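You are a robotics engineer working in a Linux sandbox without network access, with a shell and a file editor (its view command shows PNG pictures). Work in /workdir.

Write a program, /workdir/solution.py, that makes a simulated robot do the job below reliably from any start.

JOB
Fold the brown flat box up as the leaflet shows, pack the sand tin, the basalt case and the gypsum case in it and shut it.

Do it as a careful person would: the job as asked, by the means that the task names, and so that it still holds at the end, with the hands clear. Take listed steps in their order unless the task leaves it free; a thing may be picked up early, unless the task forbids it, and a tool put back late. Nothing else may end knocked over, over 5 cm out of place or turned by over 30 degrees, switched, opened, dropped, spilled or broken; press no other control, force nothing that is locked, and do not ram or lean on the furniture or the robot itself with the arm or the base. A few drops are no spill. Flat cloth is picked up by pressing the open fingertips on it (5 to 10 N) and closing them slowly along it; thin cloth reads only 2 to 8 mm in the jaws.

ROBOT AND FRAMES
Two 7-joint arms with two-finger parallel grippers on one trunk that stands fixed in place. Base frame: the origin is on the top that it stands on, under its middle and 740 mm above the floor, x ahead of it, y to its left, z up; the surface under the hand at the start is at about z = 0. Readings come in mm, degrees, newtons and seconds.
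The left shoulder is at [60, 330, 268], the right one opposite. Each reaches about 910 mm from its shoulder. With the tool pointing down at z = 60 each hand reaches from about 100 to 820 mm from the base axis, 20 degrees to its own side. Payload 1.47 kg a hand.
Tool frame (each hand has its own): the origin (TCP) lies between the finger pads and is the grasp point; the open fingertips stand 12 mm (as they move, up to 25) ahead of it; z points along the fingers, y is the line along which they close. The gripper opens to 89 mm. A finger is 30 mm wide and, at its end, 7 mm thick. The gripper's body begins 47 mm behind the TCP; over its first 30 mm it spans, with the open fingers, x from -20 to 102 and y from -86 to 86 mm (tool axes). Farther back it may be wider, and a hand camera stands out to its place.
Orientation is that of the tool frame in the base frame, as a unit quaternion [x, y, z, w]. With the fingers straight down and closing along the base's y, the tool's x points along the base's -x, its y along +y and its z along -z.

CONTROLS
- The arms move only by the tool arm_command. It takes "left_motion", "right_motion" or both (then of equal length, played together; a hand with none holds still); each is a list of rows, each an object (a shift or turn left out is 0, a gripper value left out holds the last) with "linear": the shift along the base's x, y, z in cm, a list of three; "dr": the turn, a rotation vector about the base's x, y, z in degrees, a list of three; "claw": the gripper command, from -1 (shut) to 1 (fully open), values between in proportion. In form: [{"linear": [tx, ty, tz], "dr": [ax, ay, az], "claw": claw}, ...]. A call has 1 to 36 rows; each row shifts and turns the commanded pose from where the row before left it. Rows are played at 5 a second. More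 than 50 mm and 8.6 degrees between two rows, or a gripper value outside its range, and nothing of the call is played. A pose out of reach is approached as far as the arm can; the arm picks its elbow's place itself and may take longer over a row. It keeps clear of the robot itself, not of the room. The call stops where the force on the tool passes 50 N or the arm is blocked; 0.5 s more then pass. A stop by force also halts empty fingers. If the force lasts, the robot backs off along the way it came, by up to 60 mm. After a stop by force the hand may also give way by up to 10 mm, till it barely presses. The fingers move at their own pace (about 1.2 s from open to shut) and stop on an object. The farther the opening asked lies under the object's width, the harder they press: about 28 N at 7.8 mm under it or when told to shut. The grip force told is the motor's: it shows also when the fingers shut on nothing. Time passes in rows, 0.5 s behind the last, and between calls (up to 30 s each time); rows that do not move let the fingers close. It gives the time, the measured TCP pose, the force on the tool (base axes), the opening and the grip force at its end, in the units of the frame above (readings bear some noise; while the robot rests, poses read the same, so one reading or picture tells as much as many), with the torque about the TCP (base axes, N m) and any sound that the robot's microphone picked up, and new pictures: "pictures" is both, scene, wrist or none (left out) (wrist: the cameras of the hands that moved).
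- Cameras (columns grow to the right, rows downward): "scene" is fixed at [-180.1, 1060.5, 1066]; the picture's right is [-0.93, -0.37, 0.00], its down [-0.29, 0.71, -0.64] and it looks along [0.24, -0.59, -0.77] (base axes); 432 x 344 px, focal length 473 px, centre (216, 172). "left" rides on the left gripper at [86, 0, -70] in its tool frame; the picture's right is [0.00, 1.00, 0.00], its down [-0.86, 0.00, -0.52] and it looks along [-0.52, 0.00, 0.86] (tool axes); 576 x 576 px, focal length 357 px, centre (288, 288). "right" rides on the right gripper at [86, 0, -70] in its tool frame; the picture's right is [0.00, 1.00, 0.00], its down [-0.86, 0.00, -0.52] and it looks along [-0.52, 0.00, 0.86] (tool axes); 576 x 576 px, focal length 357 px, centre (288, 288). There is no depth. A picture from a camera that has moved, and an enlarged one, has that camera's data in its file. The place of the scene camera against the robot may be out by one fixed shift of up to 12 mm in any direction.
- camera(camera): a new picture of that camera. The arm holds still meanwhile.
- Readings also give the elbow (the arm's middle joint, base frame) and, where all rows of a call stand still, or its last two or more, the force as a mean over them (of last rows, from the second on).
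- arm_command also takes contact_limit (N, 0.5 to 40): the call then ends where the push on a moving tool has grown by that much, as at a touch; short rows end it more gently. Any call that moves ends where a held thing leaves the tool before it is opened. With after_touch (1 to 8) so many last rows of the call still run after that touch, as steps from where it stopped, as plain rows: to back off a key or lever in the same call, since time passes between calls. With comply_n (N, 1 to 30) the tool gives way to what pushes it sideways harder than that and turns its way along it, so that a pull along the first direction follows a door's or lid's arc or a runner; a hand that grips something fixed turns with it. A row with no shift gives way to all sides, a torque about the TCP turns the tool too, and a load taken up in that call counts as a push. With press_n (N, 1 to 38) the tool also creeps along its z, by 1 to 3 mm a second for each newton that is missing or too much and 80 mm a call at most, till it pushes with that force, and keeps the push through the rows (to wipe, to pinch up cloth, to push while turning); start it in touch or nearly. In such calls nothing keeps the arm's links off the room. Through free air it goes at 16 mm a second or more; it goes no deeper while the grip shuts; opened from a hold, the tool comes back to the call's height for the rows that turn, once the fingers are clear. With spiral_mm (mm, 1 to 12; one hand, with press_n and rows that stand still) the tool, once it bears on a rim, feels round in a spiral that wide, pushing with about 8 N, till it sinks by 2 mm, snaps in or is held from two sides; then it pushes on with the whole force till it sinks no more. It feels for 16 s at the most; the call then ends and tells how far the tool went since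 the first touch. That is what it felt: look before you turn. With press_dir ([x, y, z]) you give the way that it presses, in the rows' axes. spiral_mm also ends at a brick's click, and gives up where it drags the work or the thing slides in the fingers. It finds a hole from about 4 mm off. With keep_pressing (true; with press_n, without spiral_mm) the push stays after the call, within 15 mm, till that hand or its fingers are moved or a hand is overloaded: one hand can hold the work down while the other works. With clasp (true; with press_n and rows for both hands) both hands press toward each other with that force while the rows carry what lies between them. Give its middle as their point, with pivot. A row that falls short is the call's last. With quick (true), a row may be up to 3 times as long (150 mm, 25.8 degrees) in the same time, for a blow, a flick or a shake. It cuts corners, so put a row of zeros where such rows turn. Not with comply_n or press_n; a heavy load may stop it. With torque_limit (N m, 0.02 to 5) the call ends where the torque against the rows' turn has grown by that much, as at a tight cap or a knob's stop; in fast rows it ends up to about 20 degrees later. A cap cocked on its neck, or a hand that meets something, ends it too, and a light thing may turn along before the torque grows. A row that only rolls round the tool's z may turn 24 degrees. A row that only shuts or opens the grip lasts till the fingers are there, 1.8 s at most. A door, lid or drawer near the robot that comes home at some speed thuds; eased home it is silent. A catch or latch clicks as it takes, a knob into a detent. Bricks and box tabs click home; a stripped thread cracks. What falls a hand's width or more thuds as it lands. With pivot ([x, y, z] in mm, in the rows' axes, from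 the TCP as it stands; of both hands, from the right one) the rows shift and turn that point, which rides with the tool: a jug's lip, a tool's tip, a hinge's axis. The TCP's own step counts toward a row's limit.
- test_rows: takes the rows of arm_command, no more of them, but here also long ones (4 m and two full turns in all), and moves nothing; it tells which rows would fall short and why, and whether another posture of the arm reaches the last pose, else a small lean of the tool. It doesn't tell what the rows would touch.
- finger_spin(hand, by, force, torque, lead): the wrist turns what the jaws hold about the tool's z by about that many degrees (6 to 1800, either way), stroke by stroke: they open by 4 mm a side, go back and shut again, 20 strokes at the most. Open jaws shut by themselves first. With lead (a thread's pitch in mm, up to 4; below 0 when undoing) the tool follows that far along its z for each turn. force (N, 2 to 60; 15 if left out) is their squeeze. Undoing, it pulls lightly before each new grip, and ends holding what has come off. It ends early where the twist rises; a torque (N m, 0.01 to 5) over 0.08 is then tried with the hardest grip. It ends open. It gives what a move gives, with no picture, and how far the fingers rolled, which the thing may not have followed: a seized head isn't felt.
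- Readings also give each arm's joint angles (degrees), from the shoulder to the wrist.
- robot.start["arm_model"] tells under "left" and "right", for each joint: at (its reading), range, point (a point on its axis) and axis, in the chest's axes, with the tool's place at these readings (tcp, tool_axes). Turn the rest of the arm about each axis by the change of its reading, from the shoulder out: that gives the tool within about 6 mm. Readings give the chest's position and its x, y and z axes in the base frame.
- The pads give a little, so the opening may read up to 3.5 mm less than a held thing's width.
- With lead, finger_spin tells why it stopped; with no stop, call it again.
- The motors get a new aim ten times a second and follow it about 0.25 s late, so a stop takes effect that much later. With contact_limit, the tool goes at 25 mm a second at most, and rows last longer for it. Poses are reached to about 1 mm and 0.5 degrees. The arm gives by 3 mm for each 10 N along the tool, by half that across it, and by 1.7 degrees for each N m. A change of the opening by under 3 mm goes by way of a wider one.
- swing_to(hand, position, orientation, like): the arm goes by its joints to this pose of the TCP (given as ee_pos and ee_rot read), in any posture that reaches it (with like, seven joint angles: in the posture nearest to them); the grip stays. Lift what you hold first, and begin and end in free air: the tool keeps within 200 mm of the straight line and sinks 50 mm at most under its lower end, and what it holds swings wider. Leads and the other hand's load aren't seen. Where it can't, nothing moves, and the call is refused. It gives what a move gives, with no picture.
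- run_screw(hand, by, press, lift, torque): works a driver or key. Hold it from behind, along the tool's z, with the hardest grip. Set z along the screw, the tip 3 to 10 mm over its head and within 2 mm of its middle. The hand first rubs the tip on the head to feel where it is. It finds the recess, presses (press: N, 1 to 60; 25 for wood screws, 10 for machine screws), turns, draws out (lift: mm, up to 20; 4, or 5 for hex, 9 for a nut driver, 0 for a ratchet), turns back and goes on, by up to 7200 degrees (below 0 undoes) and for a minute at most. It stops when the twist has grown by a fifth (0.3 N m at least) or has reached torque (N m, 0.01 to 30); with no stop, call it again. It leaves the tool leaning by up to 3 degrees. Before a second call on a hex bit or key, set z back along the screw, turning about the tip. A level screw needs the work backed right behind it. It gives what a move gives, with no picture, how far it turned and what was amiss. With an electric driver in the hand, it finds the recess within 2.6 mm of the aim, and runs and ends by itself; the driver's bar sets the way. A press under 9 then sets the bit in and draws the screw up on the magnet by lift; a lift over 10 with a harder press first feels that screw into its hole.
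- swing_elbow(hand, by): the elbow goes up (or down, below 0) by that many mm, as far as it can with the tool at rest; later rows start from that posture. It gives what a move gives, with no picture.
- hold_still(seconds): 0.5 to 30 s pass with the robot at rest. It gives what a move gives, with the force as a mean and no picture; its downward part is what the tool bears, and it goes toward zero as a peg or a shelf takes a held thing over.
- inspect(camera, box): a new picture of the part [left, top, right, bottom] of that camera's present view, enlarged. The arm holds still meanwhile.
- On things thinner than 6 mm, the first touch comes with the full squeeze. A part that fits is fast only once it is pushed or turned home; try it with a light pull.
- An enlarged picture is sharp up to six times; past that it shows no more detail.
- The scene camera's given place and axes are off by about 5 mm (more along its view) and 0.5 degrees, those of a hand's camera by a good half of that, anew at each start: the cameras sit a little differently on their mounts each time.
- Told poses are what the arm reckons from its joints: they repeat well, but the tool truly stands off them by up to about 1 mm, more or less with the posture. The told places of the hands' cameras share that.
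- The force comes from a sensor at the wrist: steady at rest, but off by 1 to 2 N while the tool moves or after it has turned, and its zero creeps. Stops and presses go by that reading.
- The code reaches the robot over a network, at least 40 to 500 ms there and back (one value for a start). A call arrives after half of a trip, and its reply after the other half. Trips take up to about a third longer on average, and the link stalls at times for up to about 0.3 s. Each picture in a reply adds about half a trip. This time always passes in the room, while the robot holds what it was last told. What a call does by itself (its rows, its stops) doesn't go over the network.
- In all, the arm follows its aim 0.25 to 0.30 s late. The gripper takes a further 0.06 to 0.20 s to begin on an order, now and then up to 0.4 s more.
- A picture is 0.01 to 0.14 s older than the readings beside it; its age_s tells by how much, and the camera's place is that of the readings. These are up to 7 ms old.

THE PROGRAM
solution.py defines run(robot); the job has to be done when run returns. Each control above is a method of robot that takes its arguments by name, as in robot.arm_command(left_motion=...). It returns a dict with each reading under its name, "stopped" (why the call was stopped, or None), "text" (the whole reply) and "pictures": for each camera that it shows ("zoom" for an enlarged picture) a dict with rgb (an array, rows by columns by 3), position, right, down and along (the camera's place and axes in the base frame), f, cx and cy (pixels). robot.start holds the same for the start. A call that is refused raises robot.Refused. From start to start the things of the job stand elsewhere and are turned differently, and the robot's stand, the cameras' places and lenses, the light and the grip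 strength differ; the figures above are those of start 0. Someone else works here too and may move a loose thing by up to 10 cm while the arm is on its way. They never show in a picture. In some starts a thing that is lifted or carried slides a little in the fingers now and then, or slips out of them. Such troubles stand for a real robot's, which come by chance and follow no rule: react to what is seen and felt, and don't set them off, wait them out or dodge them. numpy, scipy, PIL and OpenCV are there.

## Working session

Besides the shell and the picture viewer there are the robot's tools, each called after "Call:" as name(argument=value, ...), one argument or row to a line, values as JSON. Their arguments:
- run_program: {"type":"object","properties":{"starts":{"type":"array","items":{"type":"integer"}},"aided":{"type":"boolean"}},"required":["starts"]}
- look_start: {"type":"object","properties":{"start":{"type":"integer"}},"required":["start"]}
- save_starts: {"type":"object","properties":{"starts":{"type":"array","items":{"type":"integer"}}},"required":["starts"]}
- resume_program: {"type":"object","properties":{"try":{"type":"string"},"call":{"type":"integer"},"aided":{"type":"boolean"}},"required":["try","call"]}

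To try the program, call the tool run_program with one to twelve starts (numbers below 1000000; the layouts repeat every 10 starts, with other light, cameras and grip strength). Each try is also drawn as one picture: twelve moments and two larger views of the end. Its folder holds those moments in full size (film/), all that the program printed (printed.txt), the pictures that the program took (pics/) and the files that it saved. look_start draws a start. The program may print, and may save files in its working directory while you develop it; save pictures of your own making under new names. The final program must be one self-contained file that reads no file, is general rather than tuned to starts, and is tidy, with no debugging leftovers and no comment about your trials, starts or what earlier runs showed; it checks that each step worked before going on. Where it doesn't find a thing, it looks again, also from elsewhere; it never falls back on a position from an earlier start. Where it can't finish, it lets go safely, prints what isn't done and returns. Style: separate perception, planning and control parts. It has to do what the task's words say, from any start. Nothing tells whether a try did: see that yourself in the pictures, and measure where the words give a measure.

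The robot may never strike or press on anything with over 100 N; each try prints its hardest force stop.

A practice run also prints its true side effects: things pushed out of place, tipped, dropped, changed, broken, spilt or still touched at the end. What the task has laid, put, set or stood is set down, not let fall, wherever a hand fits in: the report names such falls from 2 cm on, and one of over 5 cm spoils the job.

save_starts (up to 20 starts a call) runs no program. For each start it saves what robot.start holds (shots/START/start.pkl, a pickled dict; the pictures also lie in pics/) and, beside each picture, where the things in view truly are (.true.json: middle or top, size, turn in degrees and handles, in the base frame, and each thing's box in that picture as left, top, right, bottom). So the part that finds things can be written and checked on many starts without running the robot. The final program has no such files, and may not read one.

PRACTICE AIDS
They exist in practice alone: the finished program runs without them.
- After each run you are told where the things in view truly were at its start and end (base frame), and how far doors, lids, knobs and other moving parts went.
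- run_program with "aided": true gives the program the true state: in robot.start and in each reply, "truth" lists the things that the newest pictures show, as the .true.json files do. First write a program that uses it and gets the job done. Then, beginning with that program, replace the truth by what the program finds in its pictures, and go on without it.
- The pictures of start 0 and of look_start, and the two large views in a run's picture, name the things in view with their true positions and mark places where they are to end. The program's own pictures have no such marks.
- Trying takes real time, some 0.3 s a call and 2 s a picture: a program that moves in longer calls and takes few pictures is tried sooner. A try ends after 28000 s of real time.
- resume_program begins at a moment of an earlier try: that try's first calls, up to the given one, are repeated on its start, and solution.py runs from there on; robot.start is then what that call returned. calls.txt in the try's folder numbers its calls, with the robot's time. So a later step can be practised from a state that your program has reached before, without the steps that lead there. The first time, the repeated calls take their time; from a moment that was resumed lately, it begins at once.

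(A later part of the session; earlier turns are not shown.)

View /tmp/a.png

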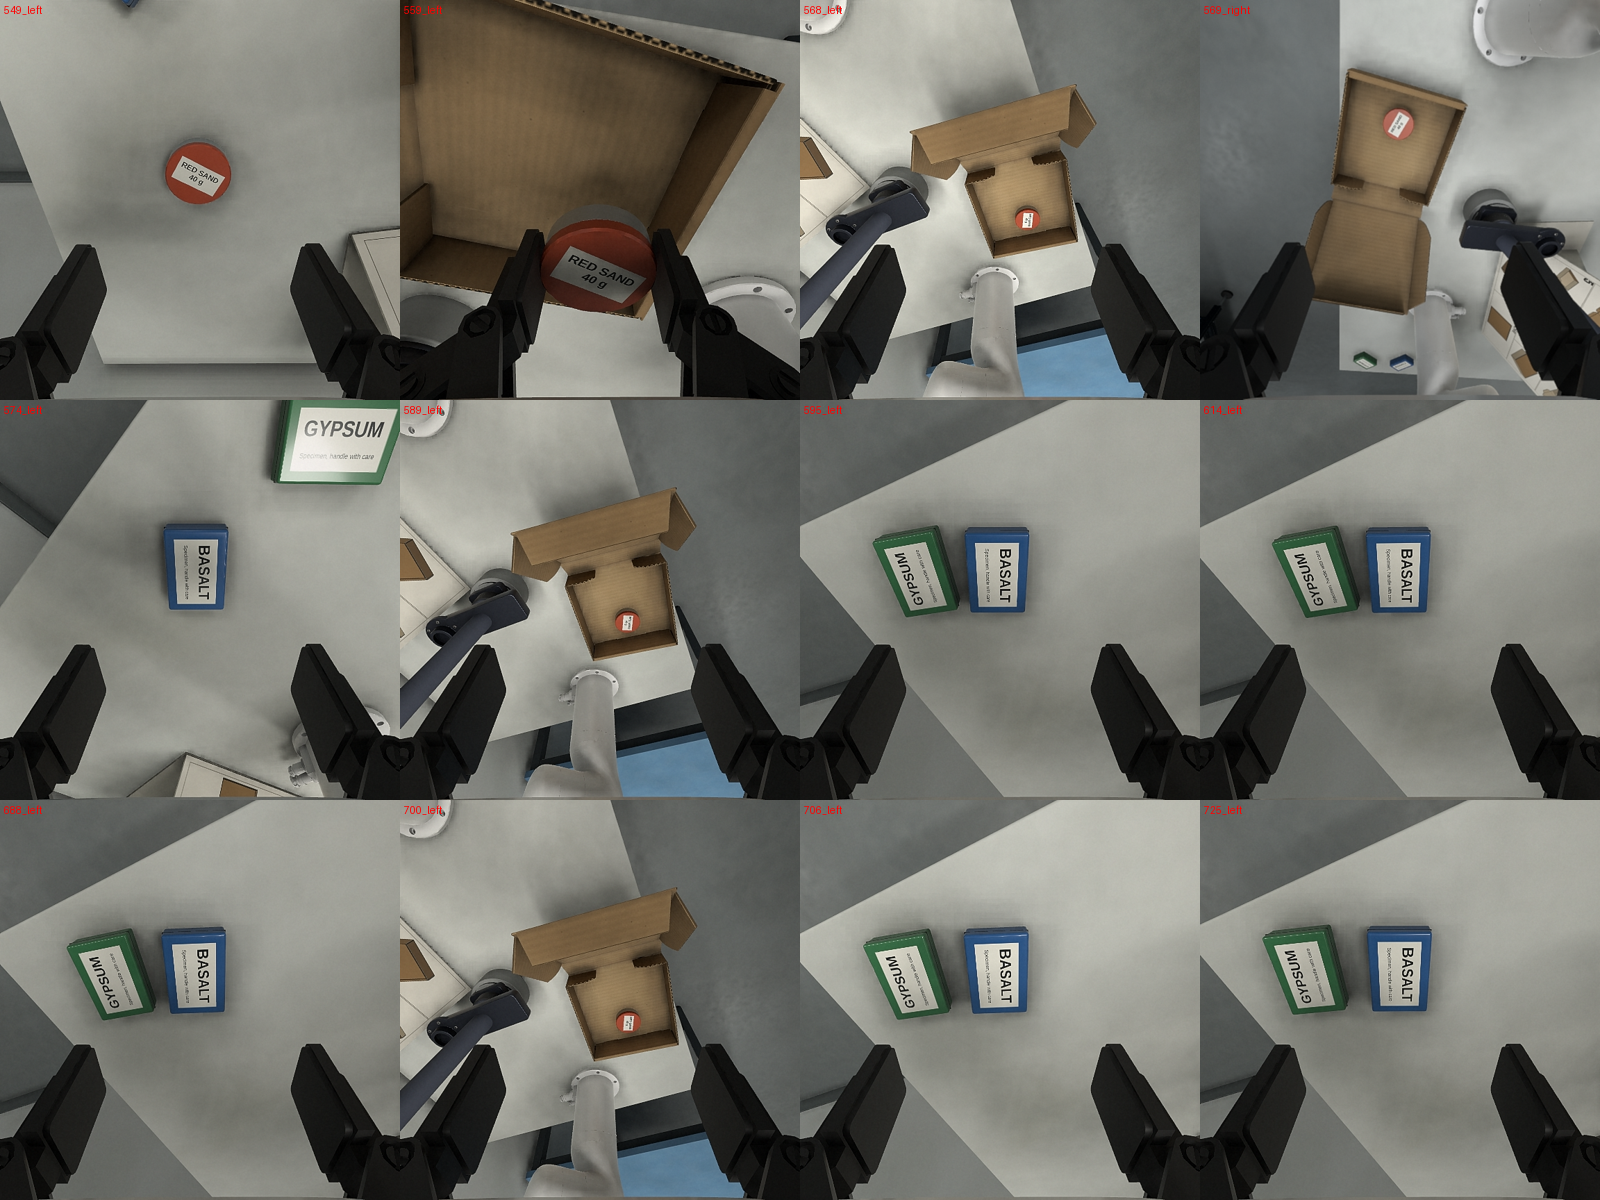

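```bash
cd /workdir && cat src/50_control.py
```

```text
# ======================================================================
# Control
# ======================================================================

class Rig:
    """Plays poses on the two arms, and keeps what was last ordered and read."""

    def __init__(self, robot, room):
        self.robot, self.room, self.reading = robot, room, robot.start
        self.aims = {hand: self.pose(hand) for hand in HANDS}
        self.clicks = 0
        self.working, self.laden = HANDS[0], None
        self.trails = {hand: collections.deque(maxlen=8) for hand in HANDS}

    def pose(self, hand):
        return Pose(np.array(self.reading[f"{hand}_ee_pos"], float),
                    Rotation.from_quat(self.reading[f"{hand}_ee_rot"]).as_matrix(), self.reading[f"{hand}_finger_gap"])

    def force(self, hand):
        return np.array(self.reading[f"{hand}_force"], float)

    def joints(self, hand):
        return self.reading[f"{hand}_joint angles"]

    def posture(self, hand):
        arm = self.room.arms[hand]
        posture, wound = arm.posture(self.pose(hand)), -arm.sign * self.joints(hand)[6]
        posture[3] = np.clip(wound + wrap(posture[3] - wound), -TURN_LIMIT, TURN_LIMIT)
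        return posture

    def aim_at_readings(self, hands):
        self.aims.update({hand: self.pose(hand) for hand in hands})

    def note(self, reading):
        self.reading = reading
        self.clicks += reading["text"].count("click")
        if "left the tool" in reading["text"]:
            self.laden = None

    def wait(self, seconds):
        self.note(self.robot.hold_still(seconds=seconds))

    def rows_for(self, paths, step, swing):
        """Rows through the poses, aimed past each by as much as the arm gives under its push."""
        give = {hand: self.room.arms[hand].give(self.joints(hand)) for hand in paths}
        rows = {hand: [] for hand in paths}
        for k in range(max(map(len, paths.values()), default=0)):
            legs = {}
            for hand, path in paths.items():
                pose, last = path[min(k, len(path) - 1)], self.aims[hand]
                self.aims[hand] = pose.moved(give[hand] @ pose.push)
                legs[hand] = self.aims[hand].p - last.p, turn_between(last.axes, pose.axes), pose.gap
            count = int(max(max(norm(shift) / step, norm(roll) / swing) for shift, roll, _ in legs.values()) - 0.02) + 1
            for hand, (shift, roll, gap) in legs.items():
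                row = {"linear": (shift / count / 10).tolist(), "dr": (roll / count).tolist()}
                if gap is not None:
                    row["claw"] = float(np.clip(2 * gap / WIDE_OPEN - 1, -1, 1))
                rows[hand] += [row] * count
        return rows

    def play(self, paths, step=46.0, swing=7.8, rest=0):
        """Takes each hand through its poses, by at most so many mm and degrees a row, then rests for some rows."""
        rows = {hand: own + [{"linear": [0, 0, 0]}] * rest for hand, own in self.rows_for(paths, step, swing).items()}
        for first in range(0, max(map(len, rows.values()), default=0), 36):
            self.note(self.robot.arm_command(**{f"{hand}_motion": rows[hand][first:first + 36] for hand in rows}))
            self.check(paths)

    def check(self, hands):
        for hand in hands:
            if f"{hand} hand out of reach" in self.reading["text"]:
                self.room.shun(hand, self.pose(hand))
                raise Setback(f"the {hand} hand falls short")
        if self.reading["stopped"]:
            raise Setback(self.reading["stopped"])

    def lower(self, hand, depth):
        """Lowers the hand by so much, or till it touches; tells by how much it stays short."""
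        level, count = self.pose(hand).p[2] - depth, int(min(depth / 4, 35)) + 1
        rows = [{"linear": [0, 0, -depth / count / 10]}] * count
        self.note(self.robot.arm_command(**{f"{hand}_motion": rows}, contact_limit=6))
        self.aim_at_readings([hand])
        return self.pose(hand).p[2] - level

    def swing(self, hand, pose, joints):
        self.note(self.robot.swing_to(hand=hand, position=pose.p.tolist(), like=list(joints),
                                      orientation=Rotation.from_matrix(pose.axes).as_quat().tolist()))
        self.check([hand])

    def swing_round(self, hand, goal):
        """Goes to the posture in arcs that stay near their chords."""
        arm, start = self.room.arms[hand], self.posture(hand)
        for posture in np.linspace(start, goal, int(abs(goal[0] - start[0]) / 75) + 2)[1:]:
            try:
                self.swing(hand, arm.pose(posture), arm.joints(posture))
            except self.robot.Refused:
                self.room.shun(hand, arm.pose(posture).opened(self.pose(hand).gap))
                raise
        self.trails[hand].append(goal)

    def straighten(self, hand):
        """Brings an elbow that has drifted aside back up, in steps so small that the hand stays in place."""
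        pose, joints = self.pose(hand), self.joints(hand)
        upright = self.room.arms[hand].joints(self.posture(hand))
        with contextlib.suppress(self.robot.Refused):
            for like in np.linspace(joints, upright, int(abs(joints[2]) / 22) + 1)[1:]:
                self.swing(hand, pose, like.tolist())

    def travel(self, goals, clutter):
        """Takes the hands through free air to their goals; going by the joints keeps the elbows up."""
        self.aim_at_readings(HANDS)
        self.play({hand: [self.pose(hand).opened(goal.gap)] for hand, goal in goals.items()
                   if goal.gap is not None and goal.gap < self.pose(hand).gap - 3})
        for hand in HANDS:
            self.straighten(hand)
        arms = self.room.arms
        router = Router(self.room, clutter, {hand: self.pose(hand).gap for hand in HANDS}, self.laden, self.trails)
        for hand, posture in router.swings({hand: self.posture(hand) for hand in HANDS},
                                           {hand: arms[hand].posture(goals[hand]) for hand in HANDS}):
            self.swing_round(hand, posture)
        self.aim_at_readings(HANDS)
        self.play({hand: [goal.opened(None), goal] for hand, goal in goals.items()})

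    def let_go(self):
        """Ends whatever the hands were doing: a sample is set down, and the fingers open and rise."""
        self.wait(0.5)
        if self.laden:
            self.lower(self.laden, max(self.pose(self.laden).p[2] - 25, 1))
        self.laden = None
        for hand in (self.working, other(self.working)):
            here = self.pose(hand)
            risen = here.at_height(max(HOVER + 25, min(here.p[2] + 50, 400))).opened(None)
            inward = (self.room.arms[hand].shoulder - here.p) * [1, 1, 0]
            self.attempt(hand, here.opened(here.gap + 14 if here.gap > 2 else None), rest=2)
            if not self.attempt(hand, risen):
                self.attempt(hand, risen.moved(50 * inward / norm(inward)).at_height(self.pose(hand).p[2] + 20))
                self.attempt(hand, self.pose(hand).at_height(risen.p[2]).opened(None))

    def attempt(self, hand, pose, rest=0):
        self.aim_at_readings([hand])
        try:
            self.play({hand: [pose]}, step=10, rest=rest)
        except (Setback, self.robot.Refused):
            return False
        return True


class Handwork:
    """What the hands do with a thing; poses and forces are in that thing's frame."""

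    def __init__(self, rig, place, hand):
        self.rig, self.place, self.hand = rig, place, hand
        rig.working = hand

    def move(self, *poses, helper=(), **pace):
        paths = {self.hand: poses, other(self.hand): helper}
        self.rig.play({hand: list(map(self.place.pose, path)) for hand, path in paths.items() if path}, **pace)

    def position(self):
        return self.place.local(self.rig.pose(self.hand).p)

    def force(self):
        return self.rig.force(self.hand) @ self.place.axes

    def gap(self):
        return self.rig.pose(self.hand).gap

    def pick_up(self, grasp, width):
        self.move(grasp.moved(55 * UP), step=20)
        if self.rig.lower(self.hand, 55) > 4:
            raise Setback("the fingers came down on something")
        self.move(grasp.opened(width - 9), rest=3)
        if abs(self.gap() - width) > 5:
            raise Setback("the fingers have no proper hold on the sample")
        self.rig.laden = self.hand
        self.move(grasp.at_height(HOVER).opened(None), step=15)
        self.check_hold(width)

    def check_hold(self, width):
        if self.gap() < width - 6:
            self.rig.laden = None
            raise Setback("the sample has slipped out")

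    def set_down(self, grasp, width, level):
        """A sample that has slid in the fingers touches down early, but not by its whole height."""
        self.check_hold(width)
        if self.rig.lower(self.hand, self.position()[2] - grasp.p[2] - level + 0.5) > SAMPLE_HEIGHT - 2:
            raise Setback("the sample does not come down")
        self.rig.play({self.hand: [self.rig.pose(self.hand).opened(width + 14)]}, rest=1)
        self.rig.laden = None
        self.move(grasp.at_height(HOVER).opened(None), step=15)

    def drag(self, spot, route):
        """Pulls the flat blank along under the shut fingers, which slip on it a little."""
        self.move(spot.moved(3 * UP), step=8)
        self.move(spot.pushing(-9 * UP), step=1.5)
        shifts = [1.15 * self.place.local(vec(x, y)) for x, y, _ in route]
        self.move(*(spot.moved(shift).pushing(3.4 * (shift - last) / max(norm(shift - last), 1e-6) - 9 * UP)
                    for last, shift in zip(shifts, shifts[1:])), step=5)
        self.move(spot.moved(shifts[-1] + 2 * UP), spot.moved(shifts[-1]).at_height(HOVER), step=15)

    def grip_wall(self, grip):
        self.move(grip, step=6)
        self.move(grip.opened(0), rest=2)
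        if not 1 < self.gap() < 14:
            raise Setback("the fingers have no proper hold on the wall")

    def carry(self, grip, route):
        """Slides the box along by one of its walls."""
        self.grip_wall(grip)
        self.rig.play({self.hand: [Place(*place).pose(grip.opened(0).moved(UP)) for place in route]}, step=20, rest=1)
        self.place = Place(*route[-1])
        self.move(grip.opened(24), rest=2)
        self.move(grip.at_height(HOVER).opened(None), step=15)


class Folding(Handwork):
    """One step of the leaflet, with a working and a helping hand."""

    def __init__(self, rig, box, step, casting):
        super().__init__(rig, box.place, casting.hand)
        self.angles, self.step, self.worker, self.helper = box.angles, step, casting.worker, casting.helper

    def perform(self):
        getattr(self, self.step.kind)()

    def height_of(self, panel):
        return folded({panel: OUTLINES[panel]}, self.angles)[:, 2].max()

    @contextlib.contextmanager
    def held_down(self, force):
        hover, spot = self.helper.poses
        hold = spot.pushing(-force * UP)
        self.move(helper=[spot.moved(3 * UP)], step=8)
        self.move(helper=[spot.moved(-UP), hold], step=1.7)
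        yield hold
        self.move(helper=[spot, hover], step=15)

    def feel_table(self, peg, radius):
        """The peg, set to the height at which it touches the table just outside the panel."""
        self.move(peg.at(radius, 10, 1), step=10)
        self.move(peg.at(radius, 2.5, 1), step=3)
        unloaded = self.force()
        self.move(peg.at(radius, -1.4, 1), step=0.5)
        level = self.position()[2] - peg.at(radius, 2 * FINGER_HALF_WIDTH * sin(1), 1).p[2]
        if level > 1.6:
            raise Setback("the fingers came down on the card")
        return peg.shifted(upward=level if (self.force() - unloaded)[2] > 1.5 else -1.0), unloaded

    def lift_edge(self, peg, width, hold, push=20.0):
        """Presses against the panel's free edge and lifts it by friction, so that the peg gets under it."""
        peg, unloaded = self.feel_table(peg, width + 6)
        braced = hold.pushing(hold.push + push / 2 * peg.out)
        for _ in range(3):
            self.move(peg.at(width + 5, 0.7, 1), peg.on_panel(width, 0, 1), step=2.5)
            radius = width
            for _ in range(7):
                self.move(peg.on_panel(radius, 0, 1, inward=0.6 * push), helper=[braced], step=2.5)
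                advance = (self.position() - peg.at(width, 0, 1).p) @ peg.out
                peg, missing = peg.shifted(outward=advance), 0.55 * push - (self.force() - unloaded) @ peg.out
                if missing < 3:
                    break
                if advance > -0.7:   # on the edge, but too lightly
                    radius = max(radius - 0.12 * missing, width - 2.5)
            self.move(peg.on_panel(radius, 0, 1, inward=0.8 * push),
                      *(peg.on_panel(radius, angle, 1, inward=push, around=CREASE_MOMENT / width * min(1, angle / 14))
                        for angle in (0, 3, 7, 12, 18, 24, 30, 37, 44, 50)))
            lifted = norm(self.force() - unloaded) > 5
            self.move(peg.on_panel(width, 40, 1, inward=push / 4), peg.on_panel(width, 30, 1),
                      peg.on_panel(width + 4, 20, 1), peg.at(width + 5, 4, 1), helper=[hold], step=5)
            if lifted:
                return peg
        raise Setback(f"the edge of the {self.step.panel} does not come up")

    def stand_up(self, peg, width, slope):
        """Slides under a panel that lies at this slope or steeper, and pushes it upright."""
        overlaps = [slope, 65, 90], [width * sin(slope) - 4, 7, 11]
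        self.move(peg.at(width + 4, 4), step=10)
        self.move(*(peg.on_panel(width, angle, overlap=np.interp(angle, *overlaps),
                                 around=CREASE_MOMENT / width * (angle > slope))
                    for angle in (slope, 35, 50, 65, 78, 90)), step=5)

    def raise_panel(self, farthest, seconds):
        """Bends the panel well past where it is to stay, as card springs back."""
        peg, width = self.worker.detail, PANELS[self.step.panel].width
        radius = width - 11
        with self.held_down(32) as hold:
            if self.angles[self.step.panel] < 20:
                peg = self.lift_edge(peg, width, hold)
            self.stand_up(peg, width, 22)
            self.move(*(peg.on_panel(radius, angle, around=9.5) for angle in np.linspace(100, farthest, 6)), step=5)
            self.rig.wait(seconds)
            self.move(*(peg.on_panel(radius + 4, angle) for angle in np.linspace(farthest, 95, 4)),
                      peg.at(12, width), peg.at(12, 80), step=8)

    def raise_side(self):
        self.raise_panel(149, 20)

    def raise_wing(self):
        self.raise_panel(118, 0.5)   # left sprung, the wings hold the lid shut against the sides

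    def raise_flap(self):
        self.raise_panel(150, 20)

    def nudge_side(self, peg):
        self.move(peg.at(22, 62, 0), step=20)
        self.move(peg.at(22, 38, 0), peg.on_panel(37, 96, 0, around=1), step=5, rest=2)
        self.move(peg.at(12, 38, 0), peg.at(12, 80, 0), step=10)

    def square_side(self):
        with self.held_down(25):
            self.nudge_side(self.worker.detail)

    def fold_ear(self):
        ear, peg = self.step.panel, self.worker.detail
        with self.held_down(25):
            self.move(ear_pose(ear, peg.heading, -42), step=7)
            self.move(*(ear_pose(ear, peg.heading, angle) for angle in np.linspace(-15, 172, 14)), step=10, rest=1)
            self.move(*(ear_pose(ear, peg.heading, angle) for angle in np.linspace(172, 75, 6)),
                      ear_pose(ear, peg.heading, 75, 65), step=20)
            self.nudge_side(peg)

    def stand_front_wall(self, hold):
        """Leaves the peg against the inner wall with the front wall upright; tells at what height."""
        kink = self.angles["wall top"] + self.angles["inner wall"]
        if kink < 55:
            if self.height_of("inner wall") < 11:
                self.lift_edge(Peg(vec(0, -146), vec(0, -1), -90), 50, hold, 18)
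            self.stand_up(peg_for("front wall", 0), 97, 9)
            return 86
        way = [folded({"inner wall": vec(0, -182)[None]}, {**self.angles, "front wall": angle})[0]
               for angle in np.linspace(0, 90, 10)]
        self.move(*(jaw_pose(-90, min(v, -66), max(z, 56), 0, (2, -2)) for _, v, z in way), step=5)
        return way[-1][2]

    def roll_front(self):
        heading = self.worker.detail
        with self.held_down(32) as hold:
            height = self.stand_front_wall(hold)
            self.move(*(jaw_pose(-90, v, z, 0, force) for v, z, force in OVER_FRONT_WALL if z < height), step=2.5)
            self.move(jaw_pose(heading, -63, 56, 0, (0, -3)), swing=5)
            self.move(*(jaw_pose(heading, -63, 56, gap, (0, -3)) for gap in np.linspace(0, 46, 12)), step=2.5)
            self.move(*(jaw_pose(heading, *knot) for knot in (
                (-63, 42, 46, (-1, -4)), (-65, 27, 42, (-3, -4)), (-67, 22, 38, (-3, -3)), (-69, 18, 34, (-2, -2)),
                (-70, 14, 30, (0, -1)), (-69, 6, 30))), step=2.5)
            self.lock_inner_wall(heading)

    def lock_inner_wall(self, heading):
        """Pinches the inner wall against the outer one, then presses its tabs down into their slots."""
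        def astride(v, z, gap, lean=0):
            return tip_at(vec(0, v, z), leaning(down(heading), vec(0, -1), lean), 22).opened(gap)

        self.move(astride(-85, 6, 26), astride(-86, 6, 0), step=2, rest=3)
        for lean in (4, 8, 12):
            self.move(astride(-88, 6.5, 0, lean), step=2, swing=2, rest=2)
            self.move(astride(-90, 6.5, 0), step=2, swing=2, rest=1)
            if self.gap() < 13:
                break
        pinched = 6 < self.gap() < 13
        self.move(astride(-90, 6.5, 30), rest=2)
        self.move(astride(-90, 68, 30), step=10)
        if not pinched:
            raise Setback("the inner wall does not go in")
        top = astride(FRONT_MIDDLE, WALL_HEIGHT + 1, 0)
        self.move(top.moved(16 * UP), rest=3)
        for force in (16, 26):
            self.move(top.pushing(-force * UP), step=2.5, rest=2)
            if self.rig.clicks >= TABS:
                break
        self.move(top, top.at_height(HOVER), step=12)

    def lift_by_flap(self, u, heading):
        """Bends the back wall's crease so far that the lid stays off the table."""
        self.move(flap_pose(u, heading, 0, 14, 30).at_height(HOVER + 15))
        self.grip_wall(flap_pose(u, heading, 0, 14, 30))
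        self.move(*(flap_pose(u, heading, angle, 14, 0) for angle in np.linspace(0, 42, 9)), step=10, rest=3)
        self.move(*(flap_pose(u, heading, angle, 14, 0) for angle in np.linspace(42, 8, 6)), step=12)
        self.move(flap_pose(u, heading, 8, 14, 30), rest=2)
        self.move(flap_pose(u, heading, 8, 55, 30), step=10)
        self.move(peg_for("back wall", u).at(248, 110, 3))

    def raise_back(self):
        """Gets under the lid and pushes it over with the back wall."""
        holder, grip = Handwork(self.rig, self.place, other(self.hand)), self.helper.poses[1].moved(-4 * UP)
        holder.grip_wall(grip)
        self.rig.working = self.hand
        u, heading = self.worker.detail
        if self.height_of("lid") < 22:
            self.lift_by_flap(u, heading)
        peg = peg_for("back wall", u)
        self.move(peg.at(244, 15, 3), step=15)
        self.move(peg.at(240, 5, 3), *(peg.on_panel(230, *knot, around=1.2) for knot in UNDER_LID), step=7)
        self.move(*(lid_peg(u).on_panel(150, angle, 0, around=1.3) for angle in (100, 110, 120, 125)), step=8)
        self.rig.wait(15)
        self.move(*(lid_peg(u).on_panel(150, angle, 0) for angle in (110, 90, 75, 60)), peg.at(90, 260, 0), step=12)
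        holder.move(grip.opened(24), rest=2)
        holder.move(grip.at_height(HOVER).opened(None), step=15)

    def tuck_wings(self):
        """Both hands press the wings in and lower the lid by them until they are between the sides."""
        def both(knots, step, rise=0):
            paths = [[wing_pose(side, stance.detail, *knot).moved(rise * UP) for knot in knots]
                     for side, stance in ((1, self.worker), (-1, self.helper))]
            self.move(*paths[0], helper=paths[1], step=step)

        start = self.angles["back wall"], self.angles["lid"]
        both([(*start, 120)], 15)
        both([(*start, 89, 4), (*start, 89, 12)], 3)
        both([(*angles, 89, 12) for angles in np.linspace(start, (90, max(25, start[1])), 6)], 6)
        both([(90, lid, 89, 12, 5) for lid in np.linspace(max(25, start[1]) + 7, 73, 6)], 4)
        self.rig.wait(10)
        both([(90, 73, 100, 0, 5)], 3)
        both([(90, 73, 104, 0, 5)], 20, rise=50)

    def press_shut(self):
        """One hand presses the lid down while the other guides its flap in behind the front wall."""
        (peg, radius), guide = self.worker.detail, self.helper.detail

        def on_lid(angle, force=2.5):
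            return peg.on_panel(radius, angle, 0, around=force * 115 / radius)

        unloaded = self.force()
        self.move(on_lid(150), on_lid(160), step=5)
        self.move(helper=[guide.at(120, 71, GUIDE_LEAN), guide.at(102, 61, GUIDE_LEAN)], step=6)
        for reach in (81.5, 78.5, 75.5):
            self.move(on_lid(164), step=5)
            self.move(helper=[guide.at(reach, 61, GUIDE_LEAN)], step=3)
            self.move(on_lid(170.5, 3), step=3)
            if (self.force() - unloaded)[2] < 8:
                break
        else:
            raise Setback("the lid does not go down")
        self.move(helper=[guide.at(112, 63, GUIDE_LEAN), self.helper.poses[0]], step=20)
        self.move(*(on_lid(angle, 4) for angle in (174, 177, 180, 181)), step=3)
        self.rig.wait(15)
        self.move(on_lid(175, 0), self.worker.poses[0], step=6)
```

```bash
cd /workdir && cat src/45_planner.py
```

```text
# ======================================================================
# Planning: room to move, where to put things, and the ways there
# ======================================================================

AMPLE, LEAST = 25.0, 2.0   # clearances: enough, and the least that is accepted
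MOVING_COST = 15.0         # of shifting the box once, on the scale of crowding()
LONGEST_DRAG = 20          # places of a route
LATTICE = vec(12, 25, 8)   # spacing in x, y and yaw of the places that are weighed for the box
RIMS = {name: np.concatenate([outline, along_outline(outline, 30)[0]]) for name, outline in OUTLINES.items()}


def crowding(clearance):
    return np.where(clearance < LEAST, np.inf, 0.1 * np.maximum(AMPLE - clearance, 0) ** 2)


def apart(first, second):
    """The clearance between two arms, given by their balls."""
    return (distances(first, second) - BALL_RADII - BALL_RADII[:, None]).min((-1, -2))


def subdivided(knots):
    """The places (x, y, yaw) with others put in between."""
    legs = [np.linspace(a, b, int(np.ceil(max(norm((a - b)[:2]) / 12, abs(a[2] - b[2]) / 2))) + 1)[1:]
            for a, b in zip(knots, knots[1:])]
    return np.vstack([knots[0], *legs])


class Room:
    """The robot, the table, the leaflet and the wall."""

    def __init__(self, start):
        self.arms = {hand: Arm(hand, start) for hand in HANDS}
        self.table = None
        self.solids = [Solid(UP[None], np.array([LEAFLET_SIZE[2]]))]   # until it is seen, the leaflet may be anywhere
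        self.shunned = {hand: [] for hand in HANDS}                    # where an arm has been held up, as its balls
        self.feet = np.array([(0, 0)] + [arm.shoulder[:2] for arm in self.arms.values()])

    def distance(self, points):
        return np.min([solid.distance(points) for solid in self.solids], 0)

    def shun(self, hand, pose):
        self.shunned[hand].append(self.arms[hand].balls(pose.p[None], pose.axes[None], pose.gap)[0][0])

    def arm_clearance(self, hand, p, axes, gap):
        """For poses (n): the arm's balls, and how clear it is of its joints' ends and of what stands fixed."""
        balls, spare = self.arms[hand].balls(p, axes, gap)

        def clearance(fixed):
            return (distances(balls, fixed[:, :3]) - fixed[:, 3]).min(-1) - BALL_RADII

        others = np.concatenate([MAST_BALLS, self.arms[other(hand)].column])
        spare = np.minimum(spare, clearance(others).min(1))
        spare = np.minimum(spare, clearance(self.arms[hand].column)[:, len(ARM_RADII):].min(1))
        spare = np.minimum(spare, (self.distance(balls) - BALL_RADII)[:, SHOULDER_BALLS:].min(1))
        for shunned in self.shunned[hand]:
            spare = np.minimum(spare, LEAST + 2 + 0.3 * norm(balls - shunned).max(1))
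        return balls, spare

    def stance_clearance(self, hand, poses, places):
        """The same for poses (k) in the frame of a thing at each of some places (n), taken in one go."""
        count = len(places)
        p = placed(places, np.array([pose.p for pose in poses]))
        axes = turn(np.outer(places[:, 2], UP))[:, None] @ np.array([pose.axes for pose in poses])
        balls, spare = self.arm_clearance(hand, p.reshape(-1, 3), axes.reshape(-1, 3, 3),
                                          np.tile([pose.gap for pose in poses], count))
        twist = wrap(bearing(axes[..., 0]) - bearing(p - self.arms[hand].shoulder))
        spare = np.where(np.ptp(twist, axis=1) > 180, -np.inf, spare.reshape(count, -1).min(1))
        return balls.reshape(count, len(poses), -1, 3).astype(np.float32), spare

    def screens(self, hand, poses):
        """Balls of the robot that may stand in this hand's view."""
        balls = [MAST_BALLS] + [arm.column for arm in self.arms.values()]
        for name, pose in poses.items():
            own = np.column_stack([self.arms[name].balls(pose.p[None], pose.axes[None], pose.gap)[0][0], BALL_RADII])
            balls.append(own[:len(ARM_RADII)] if name == hand else own)
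        return np.concatenate(balls)

    def panel_clearance(self, points, places):
        """Flat card slides under the robot's feet, raised card does not; none may touch the leaflet."""
        world = placed(places, points)
        spare = self.distance(world).min(1)
        if points[:, 2].max() > 2 * CARD:
            level = distances(world[..., :2], self.feet)
            under = self.arms["left"].shoulder[2] - world[..., 2:]
            shoulders = np.hypot(np.maximum(level[..., 1:] - SHOULDER_BULGE, 0), under) - ARM_RADII[0]
            spare = np.min([spare, (level - CARD_BERTH).min((1, 2)), shoulders.min((1, 2))], 0)
        return spare


class Chart:
    """What the steps cost with the box at each of some places."""

    def __init__(self, room, places):
        self.room, self.places = room, places
        self.support = 30 - room.table.distance(placed(places, OUTLINES["bottom"])).max(1)
        self.panels, self.grips, self.steps = {}, {}, {}

    def box_clearance(self, angles):
        spare, frames = self.support, panel_frames(angles)
        for name, rim in RIMS.items():
            points = rim @ frames[name][0].T + frames[name][1]
            key = np.rint(points).tobytes()
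            if key not in self.panels:
                self.panels[key] = self.room.panel_clearance(points, self.places)
            spare = np.minimum(spare, self.panels[key])
        return spare

    def tolls(self, angles):
        """By what factor sliding the box costs more where it, or the hand on its wall, has little room."""
        grips = walls_to_grip(angles)
        for grip in set(grips) - self.grips.keys():
            self.grips[grip] = np.maximum(*(self.room.stance_clearance(hand, grip.poses, self.places)[1]
                                            for hand in HANDS))
        for_hand = np.max([self.grips[grip] for grip in grips], 0) - 7 if grips else AMPLE
        spare = np.minimum(self.box_clearance(angles), for_hand)
        return 1 + 0.008 * np.maximum(AMPLE - spare, 0) ** 2 + 4 * np.maximum(5 - spare, 0)

    def hands(self, step, grudges=None, leeway=0.0):
        """For each place the least cost of the hands' stances, and the working hand and the stances for it."""
        cost, choice = np.full(len(self.places), np.inf), np.full(len(self.places), None)
        for hand in HANDS:
            workers = {worker: self.room.stance_clearance(hand, worker.poses, self.places)
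                       for worker in dict.fromkeys(pair[0] for pair in step.pairs)}
            reached = np.flatnonzero(np.max([spare for _, spare in workers.values()], 0) + leeway >= LEAST)
            for helper in dict.fromkeys(pair[1] for pair in step.pairs) if len(reached) else ():
                helper_balls, helper_spare = self.room.stance_clearance(other(hand), helper.poses, self.places[reached])
                for worker, _, extra in (pair for pair in step.pairs if pair[1] is helper):
                    balls, spare = workers[worker]
                    extra += worker.cost + helper.cost + (grudges or {}).get((hand, worker), 0)
                    spare = np.minimum(spare[reached], helper_spare) + leeway
                    hopeful = crowding(spare) + extra < cost[reached]
                    index, moments = reached[hopeful], np.arange(max(len(worker.poses), len(helper.poses)))
                    between = apart(balls[index].take(moments, 1, mode="clip"),
                                    helper_balls[hopeful].take(moments, 1, mode="clip")).min(1)
                    total = crowding(np.minimum(spare[hopeful], between)) + extra
                    better = total < cost[index]
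                    cost[index[better]], choice[index[better]] = total[better], Casting(hand, worker, helper)
        return cost, choice

    def cost(self, step, angles):
        if step not in self.steps:
            self.steps[step] = self.hands(step)[0]
        stages = [{**angles, **{name: angles[name] + share * (end - angles[name]) for name, end in step.result.items()}}
                  for share in (0.15, 0.5, 1)]
        stages += [{**angles, **passed} for passed in step.passing]
        return self.steps[step] + crowding(np.min([self.box_clearance(stage) for stage in stages], 0))


@dataclass(frozen=True)
class Casting:
    """Which hand works in a step, and how both stand."""
    hand: str
    worker: Stance
    helper: Stance


@dataclass(frozen=True)
class Leg:
    step: Step
    angles: dict     # before the step
    way: np.ndarray  # the places by which the box gets there, from its last one on


class Roadmap:
    """Places of the box, linked where it can slide from one to the next; it stands at the first."""

    def __init__(self, places):
        tree = cKDTree(places / LATTICE)
        links = tree.query_pairs(1.01, p=np.inf) | {(0, k) for k in tree.query(places[0] / LATTICE, 12)[1] if k}
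        self.ends = np.array(list(links)).T
        self.lengths = norm((places[self.ends[0]] - places[self.ends[1]]) * [0.03, 0.03, 0.1]) + 1e-3

    def cheapest(self, tolls, values):
        """For each place the least sum of a way's cost and the value at its end, and the next place on that way."""
        (a, b), count = self.ends, len(values)
        costs = self.lengths * (tolls[a] + tolls[b]) / 2
        links = np.concatenate([a, b, np.full(count, count)]), np.concatenate([b, a, np.arange(count)])
        graph = csr_matrix((np.concatenate([costs, costs, values]), links), (count + 1, count + 1))
        totals, onward = dijkstra(graph, indices=count, return_predecessors=True)
        return totals[:count], onward[:count]


def spots_to_drag(place, goal):
    """Pulled in line with its middle, the flat blank does not turn."""
    middle, way = vec(0, 80), place.local(goal.origin)
    return [replace(stance, cost=0.4 * norm(np.cross(stance.detail - middle, way)) / max(norm(way), 1)
                    + 0.03 * norm(stance.detail - middle))
            for stance in holding_stances(grid([-40, 0, 40], [0, 40, 80, 120, 160]))]


class Planner:
    """Chooses where the box stands for each step, and how it and the samples get to their places."""

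    def __init__(self, room, yaw):
        self.room = room
        self.spots = grid(np.arange(120, 331, LATTICE[0]), np.arange(-400, 401, LATTICE[1]))
        self.crosswise = 180.0 * round(yaw / 180)
        places = [self.places_at(self.crosswise + k * LATTICE[2]) for k in range(-2, 3)]
        self.chart = Chart(room, np.concatenate(places))
        self.tried = collections.defaultdict(list)   # the places where each step has been tried

    def places_at(self, yaw):
        places = np.column_stack([self.spots, np.full(len(self.spots), yaw)])
        walls = self.room.panel_clearance(RIMS["bottom"] + 10 * UP, places)
        return places[np.minimum(walls, Chart(self.room, places).support) > LEAST]

    def itinerary(self, box, steps):
        """The cheapest order of the steps, each with a place for the box."""
        flat = not walls_to_grip(box.angles)
        here = vec(box.place.x, box.place.y, self.crosswise + wrap(box.place.yaw - self.crosswise))
        charts = Chart(self.room, np.vstack([here] + [self.places_at(here[2])] * flat)), self.chart
        places = np.concatenate([chart.places for chart in charts])
        roadmap, known = Roadmap(places), {}

        def cost(step, angles):
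            return (np.concatenate([chart.cost(step, angles) for chart in charts])
                    + sum(12 * (norm(places[:, :2] - tried.array[:2]) < 40) for tried in self.tried[step]))

        def solve(left, angles):
            """For each place the cost of the steps that are left, whether to move, where to, and the step to do."""
            if left and left not in known:
                options = [step for step in left if any(step in stage and left[0] in stage for stage in STAGES)]
                costs = np.array([cost(step, angles) + solve(tuple(s for s in left if s is not step),
                                                             {**angles, **step.result})[0] for step in options])
                tolls = np.concatenate([chart.tolls(angles) for chart in charts])
                if flat and left == steps:   # a flat blank can be dragged but not turned
                    tolls[len(charts[0].places):] = np.inf
                moved, onward = roadmap.cheapest(tolls, costs.min(0) + MOVING_COST)
                moving = (moved < costs.min(0)) & (not wings_tucked(angles))
                chosen = [options[k] for k in costs.argmin(0)]
                known[left] = np.where(moving, moved, costs.min(0)), moving, onward, chosen
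            return known[left] if left else (np.zeros(len(places)),)

        if not np.isfinite(solve(steps, box.angles)[0][0]):
            raise Setback("there is no room for the hands")
        legs, way, angles, left = [], [0], box.angles, steps
        while left:
            _, moving, onward, best = known[left]
            way = way[-1:]
            while moving[way[0]] and onward[way[-1]] < len(places):
                way.append(onward[way[-1]])
            step = best[way[-1]]
            legs.append(Leg(step, angles, places[way]))
            angles, left = {**angles, **step.result}, tuple(s for s in left if s is not step)
        return legs

    def casting(self, step, place, grudges):
        """The hands and stances for a step at this place; if need be, they make do with less room."""
        for leeway in (0, 10, 20):
            casting = Chart(self.room, place.array[None]).hands(step, grudges, leeway)[1][0]
            if casting:
                return casting
        raise Setback("there is no room for the hands")

    def route(self, leg):
        """Places (n, 3) along which the box slides to the leg's place, without the way's needless corners."""
        def cost(*knots):
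            return Chart(self.room, subdivided(knots)).tolls(leg.angles).sum()

        kept = [leg.way[0]]
        for knot, following in zip(leg.way[1:], leg.way[2:]):
            if cost(kept[-1], knot, following) < cost(kept[-1], following) - 0.5:
                kept.append(knot)
        return subdivided(kept + [leg.way[-1]])

    def escort(self, route, stances):
        """The hand and stance that can follow the box farthest along the route, and that part of the route."""
        options = []
        for hand, stance in itertools.product(HANDS, stances):
            spare = self.room.stance_clearance(hand, stance.poses, route)[1]
            for least in (8, LEAST):
                count = np.argmax(np.append(spare, -1) < least)
                if count > 1:
                    options.append((-least, -count, stance.cost + float(crowding(spare[:count].min())), hand, stance))
        if not options:
            raise Setback("no hand can shift the box")
        _, count, _, hand, stance = min(options, key=lambda option: option[:3])
        return hand, stance, route[:-count]

    def claimed_ground(self, legs):
        """Points of the table that the box will pass over."""
        points = [placed(np.vstack([leg.way[-1], *self.route(leg)[2:]]), folded(SURFACE, leg.angles)) for leg in legs]
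        return cKDTree(np.concatenate(points).reshape(-1, 3)[:, :2])

    def free_spots(self, claimed, neighbours):
        """Goals on the table where a sample is out of the way."""
        spots = grid(range(-400, 701, 25), range(-700, 701, 25), [10])
        free = (self.room.table.distance(spots) < -60) & (claimed.query(spots[:, :2])[0] > 120)
        free &= self.room.distance(spots) > 90
        for place in neighbours:
            free &= norm(spots - place.origin) > 115
        return np.reshape([(x, y, yaw, 0) for x, y, _ in spots[free] for yaw in range(0, 360, 45)], (-1, 4))

    def transfer(self, sample, place, goals, into_box, clutter):
        """The best hand, grasp (in the sample's frame), width and goal; goals are rows of x, y, yaw and a cost."""
        options = []
        for hand, (heading, width), lean in itertools.product(HANDS, sample.grips, (0, 10, -10, 20, -20, 28, -28)):
            grasp = grasp_pose(heading, width, lean)
            balls, spare = self.room.stance_clearance(hand, grasp_stance(grasp), place.array[None])
            fingers = balls[0, 1, -len(FINGER_BALLS):]
            beside = (clutter.query(fingers)[0] - FINGER_BALLS[:, 3]).min() + 12
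            cost = crowding(min(spare[0], beside)) + 0.3 * max(60 - spare[0], 0) + 1.5 * abs(lean) + 0.6 * width
            if np.isfinite(cost) and len(goals) and (not into_box or (lean == 0 and width < 60)):
                poses = grasp_stance(grasp) + grasp_stance(grasp_pose(heading, width, 0))
                spare = self.room.stance_clearance(hand, poses, goals)[1]
                costs = (cost + goals[:, 3] + crowding(spare) + 0.3 * np.maximum(60 - spare, 0)
                         + 0.02 * norm(goals[:, :2] - place.array[:2]) + 0.01 * abs(wrap(goals[:, 2] - place.yaw)))
                options.append((costs.min(), hand, grasp, width, Place(*goals[costs.argmin(), :3])))
        best = min(options, key=lambda option: option[0], default=(np.inf,))
        return best[1:] if np.isfinite(best[0]) else None


def free_slots(box, sample, others):
    """Goals in the box where the sample and the fingers keep clear of these points of the other samples."""
    slots = np.vstack([vec(*sample.slot), grid([-40, 0, 40], [-38, 0, 38], [0])])
    taken = (abs(box.place.local(others)[:, None, :2] - slots[:, :2]) < (39, 42)).all(2).any(0)
    return np.reshape([(*box.place.point(slot)[:2], box.place.yaw + yaw, 0.3 * norm(slot - slots[0]))
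                       for slot in slots[~taken] for yaw in range(0, 360, sample.symmetry)], (-1, 4))


def grasp_pose(heading, width, lean):
    axes = leaning(down(heading), down(heading)[:, 0], lean)
    lowest = 4.5 + FINGER_HALF_WIDTH * sin(abs(lean))
    tips = vec(0, 0, SAMPLE_HEIGHT / 2) + axes[:, 2] * (SAMPLE_HEIGHT / 2 - lowest) / cos(lean)
    return tip_at(tips, axes, width).opened(min(WIDE_OPEN, width + 22))


def grasp_stance(grasp):
    return [grasp.at_height(HOVER + 25), grasp]


def viewpoints(room, box, height=380.0, swing=0.0):
    """A pose for each hand from which its camera looks along the box from one end."""
    lengthwise = folded(OUTLINES, box.angles)[:, 1]
    middle, options = (lengthwise.min() + lengthwise.max()) / 2, {}
    for hand, end in zip(HANDS, np.sign(cos(box.place.yaw)) * np.array([1, -1])):
        ahead, outward, turned = grid(range(0, 201, 25), range(-240, 121, 40), range(-60, 61, 15)).T
        p = box.place.point([vec(0, middle + end * (130 + shift), height) for shift in outward])
        p[:, 0] += ahead
        axes = down(box.place.yaw + end * (90 + swing) + turned)
        balls, spare = room.arm_clearance(hand, p, axes, WIDE_OPEN)
        cost = ahead + 0.5 * abs(outward) + abs(turned) + 20 * np.maximum(40 - spare, 0)
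        best = np.argsort(cost)[:40]
        options[hand] = p[best], axes[best], balls[best], cost[best]
    left, right = options.values()
    cost = left[3][:, None] + right[3] + 20 * np.maximum(70 - apart(left[2][:, None], right[2]), 0)
    picks = np.unravel_index(cost.argmin(), cost.shape)
    return {hand: Pose(options[hand][0][k], options[hand][1][k], WIDE_OPEN) for hand, k in zip(HANDS, picks)}


def standing_by(room, hand, posture, busy):
    """A posture for the idle hand near its present one, clear of these postures of the other."""
    arm, partner = room.arms[hand], room.arms[other(hand)]
    options = np.vstack([posture, arm.upright_postures(grid(
        np.sign(arm.shoulder[1]) * np.arange(-30, 106, 15), [280, 360, 460], [400], posture[3] + vec(0, -60, 60)))])
    balls, spare = room.arm_clearance(hand, *arm.poses(options), WIDE_OPEN)
    spare = np.minimum(spare - 15, apart(balls[:, None], partner.balls(*partner.poses(busy), WIDE_OPEN)[0]).min(1) - 45)
    return options[np.argmin(abs(options - posture).max(1) + 10 * np.maximum(AMPLE - spare, 0))]


class Router:
    """Finds swings that take the hands through free air, one at a time; costs are in seconds."""
    WANTED = 40.0    # clearance
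    GRAZING = 24.0   # so near a thing, a hand had better go straight up or down

    def __init__(self, room, clutter, gaps, laden, trails):
        self.room, self.clutter, self.gaps, self.laden, self.trails = room, clutter, gaps, laden, trails

    def clearances(self, hand, postures, partner):
        """For postures (n): how clear the arm is of everything, and of the things on the table alone."""
        p, axes = self.room.arms[hand].poses(postures)
        balls, spare = self.room.arm_clearance(hand, p, axes, self.gaps[hand])
        things = (np.minimum(self.clutter.query(balls)[0], balls[..., 2]) - BALL_RADII).min(1)
        if hand == self.laden:
            load = p[:, None] + grid([-30, 0, 30], [-30, 0, 30], [-30])
            things = np.minimum(things, self.clutter.query(load)[0].min(1))
        return np.min([spare, np.where(things > 0, 2 * things, things), apart(balls, partner)], 0), things

    def fall_risks(self, hand, stops):
        """For each leg between two stops, how much worse it is for a sample than a low one over the table."""
        risks = 0
        for share in (0.2, 0.5, 0.8):
            p = self.room.arms[hand].poses((share * stops[:, None] + (1 - share) * stops).reshape(-1, 6))[0]
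            risks += 0.002 * np.maximum(p[:, 2] - HOVER, 0) + (self.room.table.distance(p) > -40)
        return risks.reshape(len(stops), -1)

    def stops(self, hand, start, goal):
        """Postures where a way may bend; start and goal come first."""
        arm, ends = self.room.arms[hand], np.array([start, goal])
        p, axes = arm.poses(ends)
        raised = np.concatenate([arm.postures(p + rise * UP, axes) for rise in (0, 40, 100, 190, 290)])
        twisted = np.concatenate([np.where(np.arange(6) == 3, end, raised) for end in ends])
        low, high = np.minimum(ends.min(0), 0), np.maximum(ends.max(0), 0)
        scattered = np.random.default_rng(0).uniform((low[0] - 20, 200, 130, low[3] - 40),
                                                     (high[0] + 20, 480, 460, high[3] + 40), (70, 4))
        return np.vstack([ends, raised, twisted, arm.upright_postures(scattered), *self.trails[hand]])

    def way(self, hand, start, goal, partner_posture, budget):
        """The cost and the stops of one hand's cheapest way; its legs are checked only as they are needed."""
        partner = self.room.arms[other(hand)]
        partner = partner.balls(*partner.poses(partner_posture[None]), self.gaps[other(hand)])[0][0]
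        stops = self.stops(hand, start, goal)
        spare = self.clearances(hand, stops, partner)[0]
        at_ends = spare[:2]

        def allowance(postures, rate):
            return (at_ends + rate * abs(postures[:, None] - [start, goal]).max(2)).min(1)

        def risk(first, last):
            postures = np.linspace(first, last, int((abs(last - first) / [2, 2, 2, 6, 3, 3]).max()) + 2)
            found, things = self.clearances(hand, postures, partner)
            if (found < np.minimum(allowance(postures, 0.3) - 4, 8)).any():
                return np.inf
            tight = np.maximum(np.minimum(allowance(postures, 1), self.WANTED) - found, 0)
            sideways = norm(np.ptp(self.room.arms[hand].poses(postures)[0][:, :2], axis=0)) + abs(last - first)[3]
            grazing = min(sideways / 60, 1) * max(self.GRAZING - things.min(), 0)
            return 0.002 * (tight ** 2).sum() + 0.06 * grazing ** 2

        stops = stops[spare >= np.minimum(allowance(stops, 0.3) - 4, 15)]
        tolls = 1 + self.fall_risks(hand, stops) if hand == self.laden else 1
        costs = 0.9 + tolls * abs(stops[:, None] - stops).max(2) / 50
        checked, arrival = set(), 0.02 * max(self.WANTED - at_ends[1], 0) ** 2
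        while at_ends[1] > -8 and len(checked) < 1500:
            totals, previous = dijkstra(costs, indices=0, return_predecessors=True)
            if not totals[1] + arrival < budget:
                break
            path = [1]
            while path[0] != 0:
                path.insert(0, previous[path[0]])
            fresh = set(zip(path, path[1:])) - checked
            if not fresh:
                return totals[1] + arrival, stops[path[1:]]
            for a, b in fresh:
                costs[a, b] += risk(stops[a], stops[b])
            checked |= fresh
        return np.inf, []

    def swings(self, start, goal):
        """Pairs of hand and posture; if need be, one hand first makes room for the other."""
        orders = [[(hand, goal[hand]), (other(hand), goal[other(hand)])] for hand in HANDS]
        for hand in HANDS:
            aside = standing_by(self.room, hand, start[hand], np.linspace(start[other(hand)], goal[other(hand)], 6))
            orders.append([(hand, aside), (other(hand), goal[other(hand)]), (hand, goal[hand])])
        for budget in (25, 60, 400):
            best = None
            for order in orders:
                at, total, swings = dict(start), 0, []
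                for hand, end in order:
                    if total < budget and abs(end - at[hand]).max() > 1.5:
                        cost, stops = self.way(hand, at[hand], end, at[other(hand)], budget - total)
                        at[hand], total, swings = end, total + cost, swings + [(hand, stop) for stop in stops]
                if total < budget:
                    budget, best = total, swings
            if best is not None:
                return best
        raise Setback("the hands find no free way")
```

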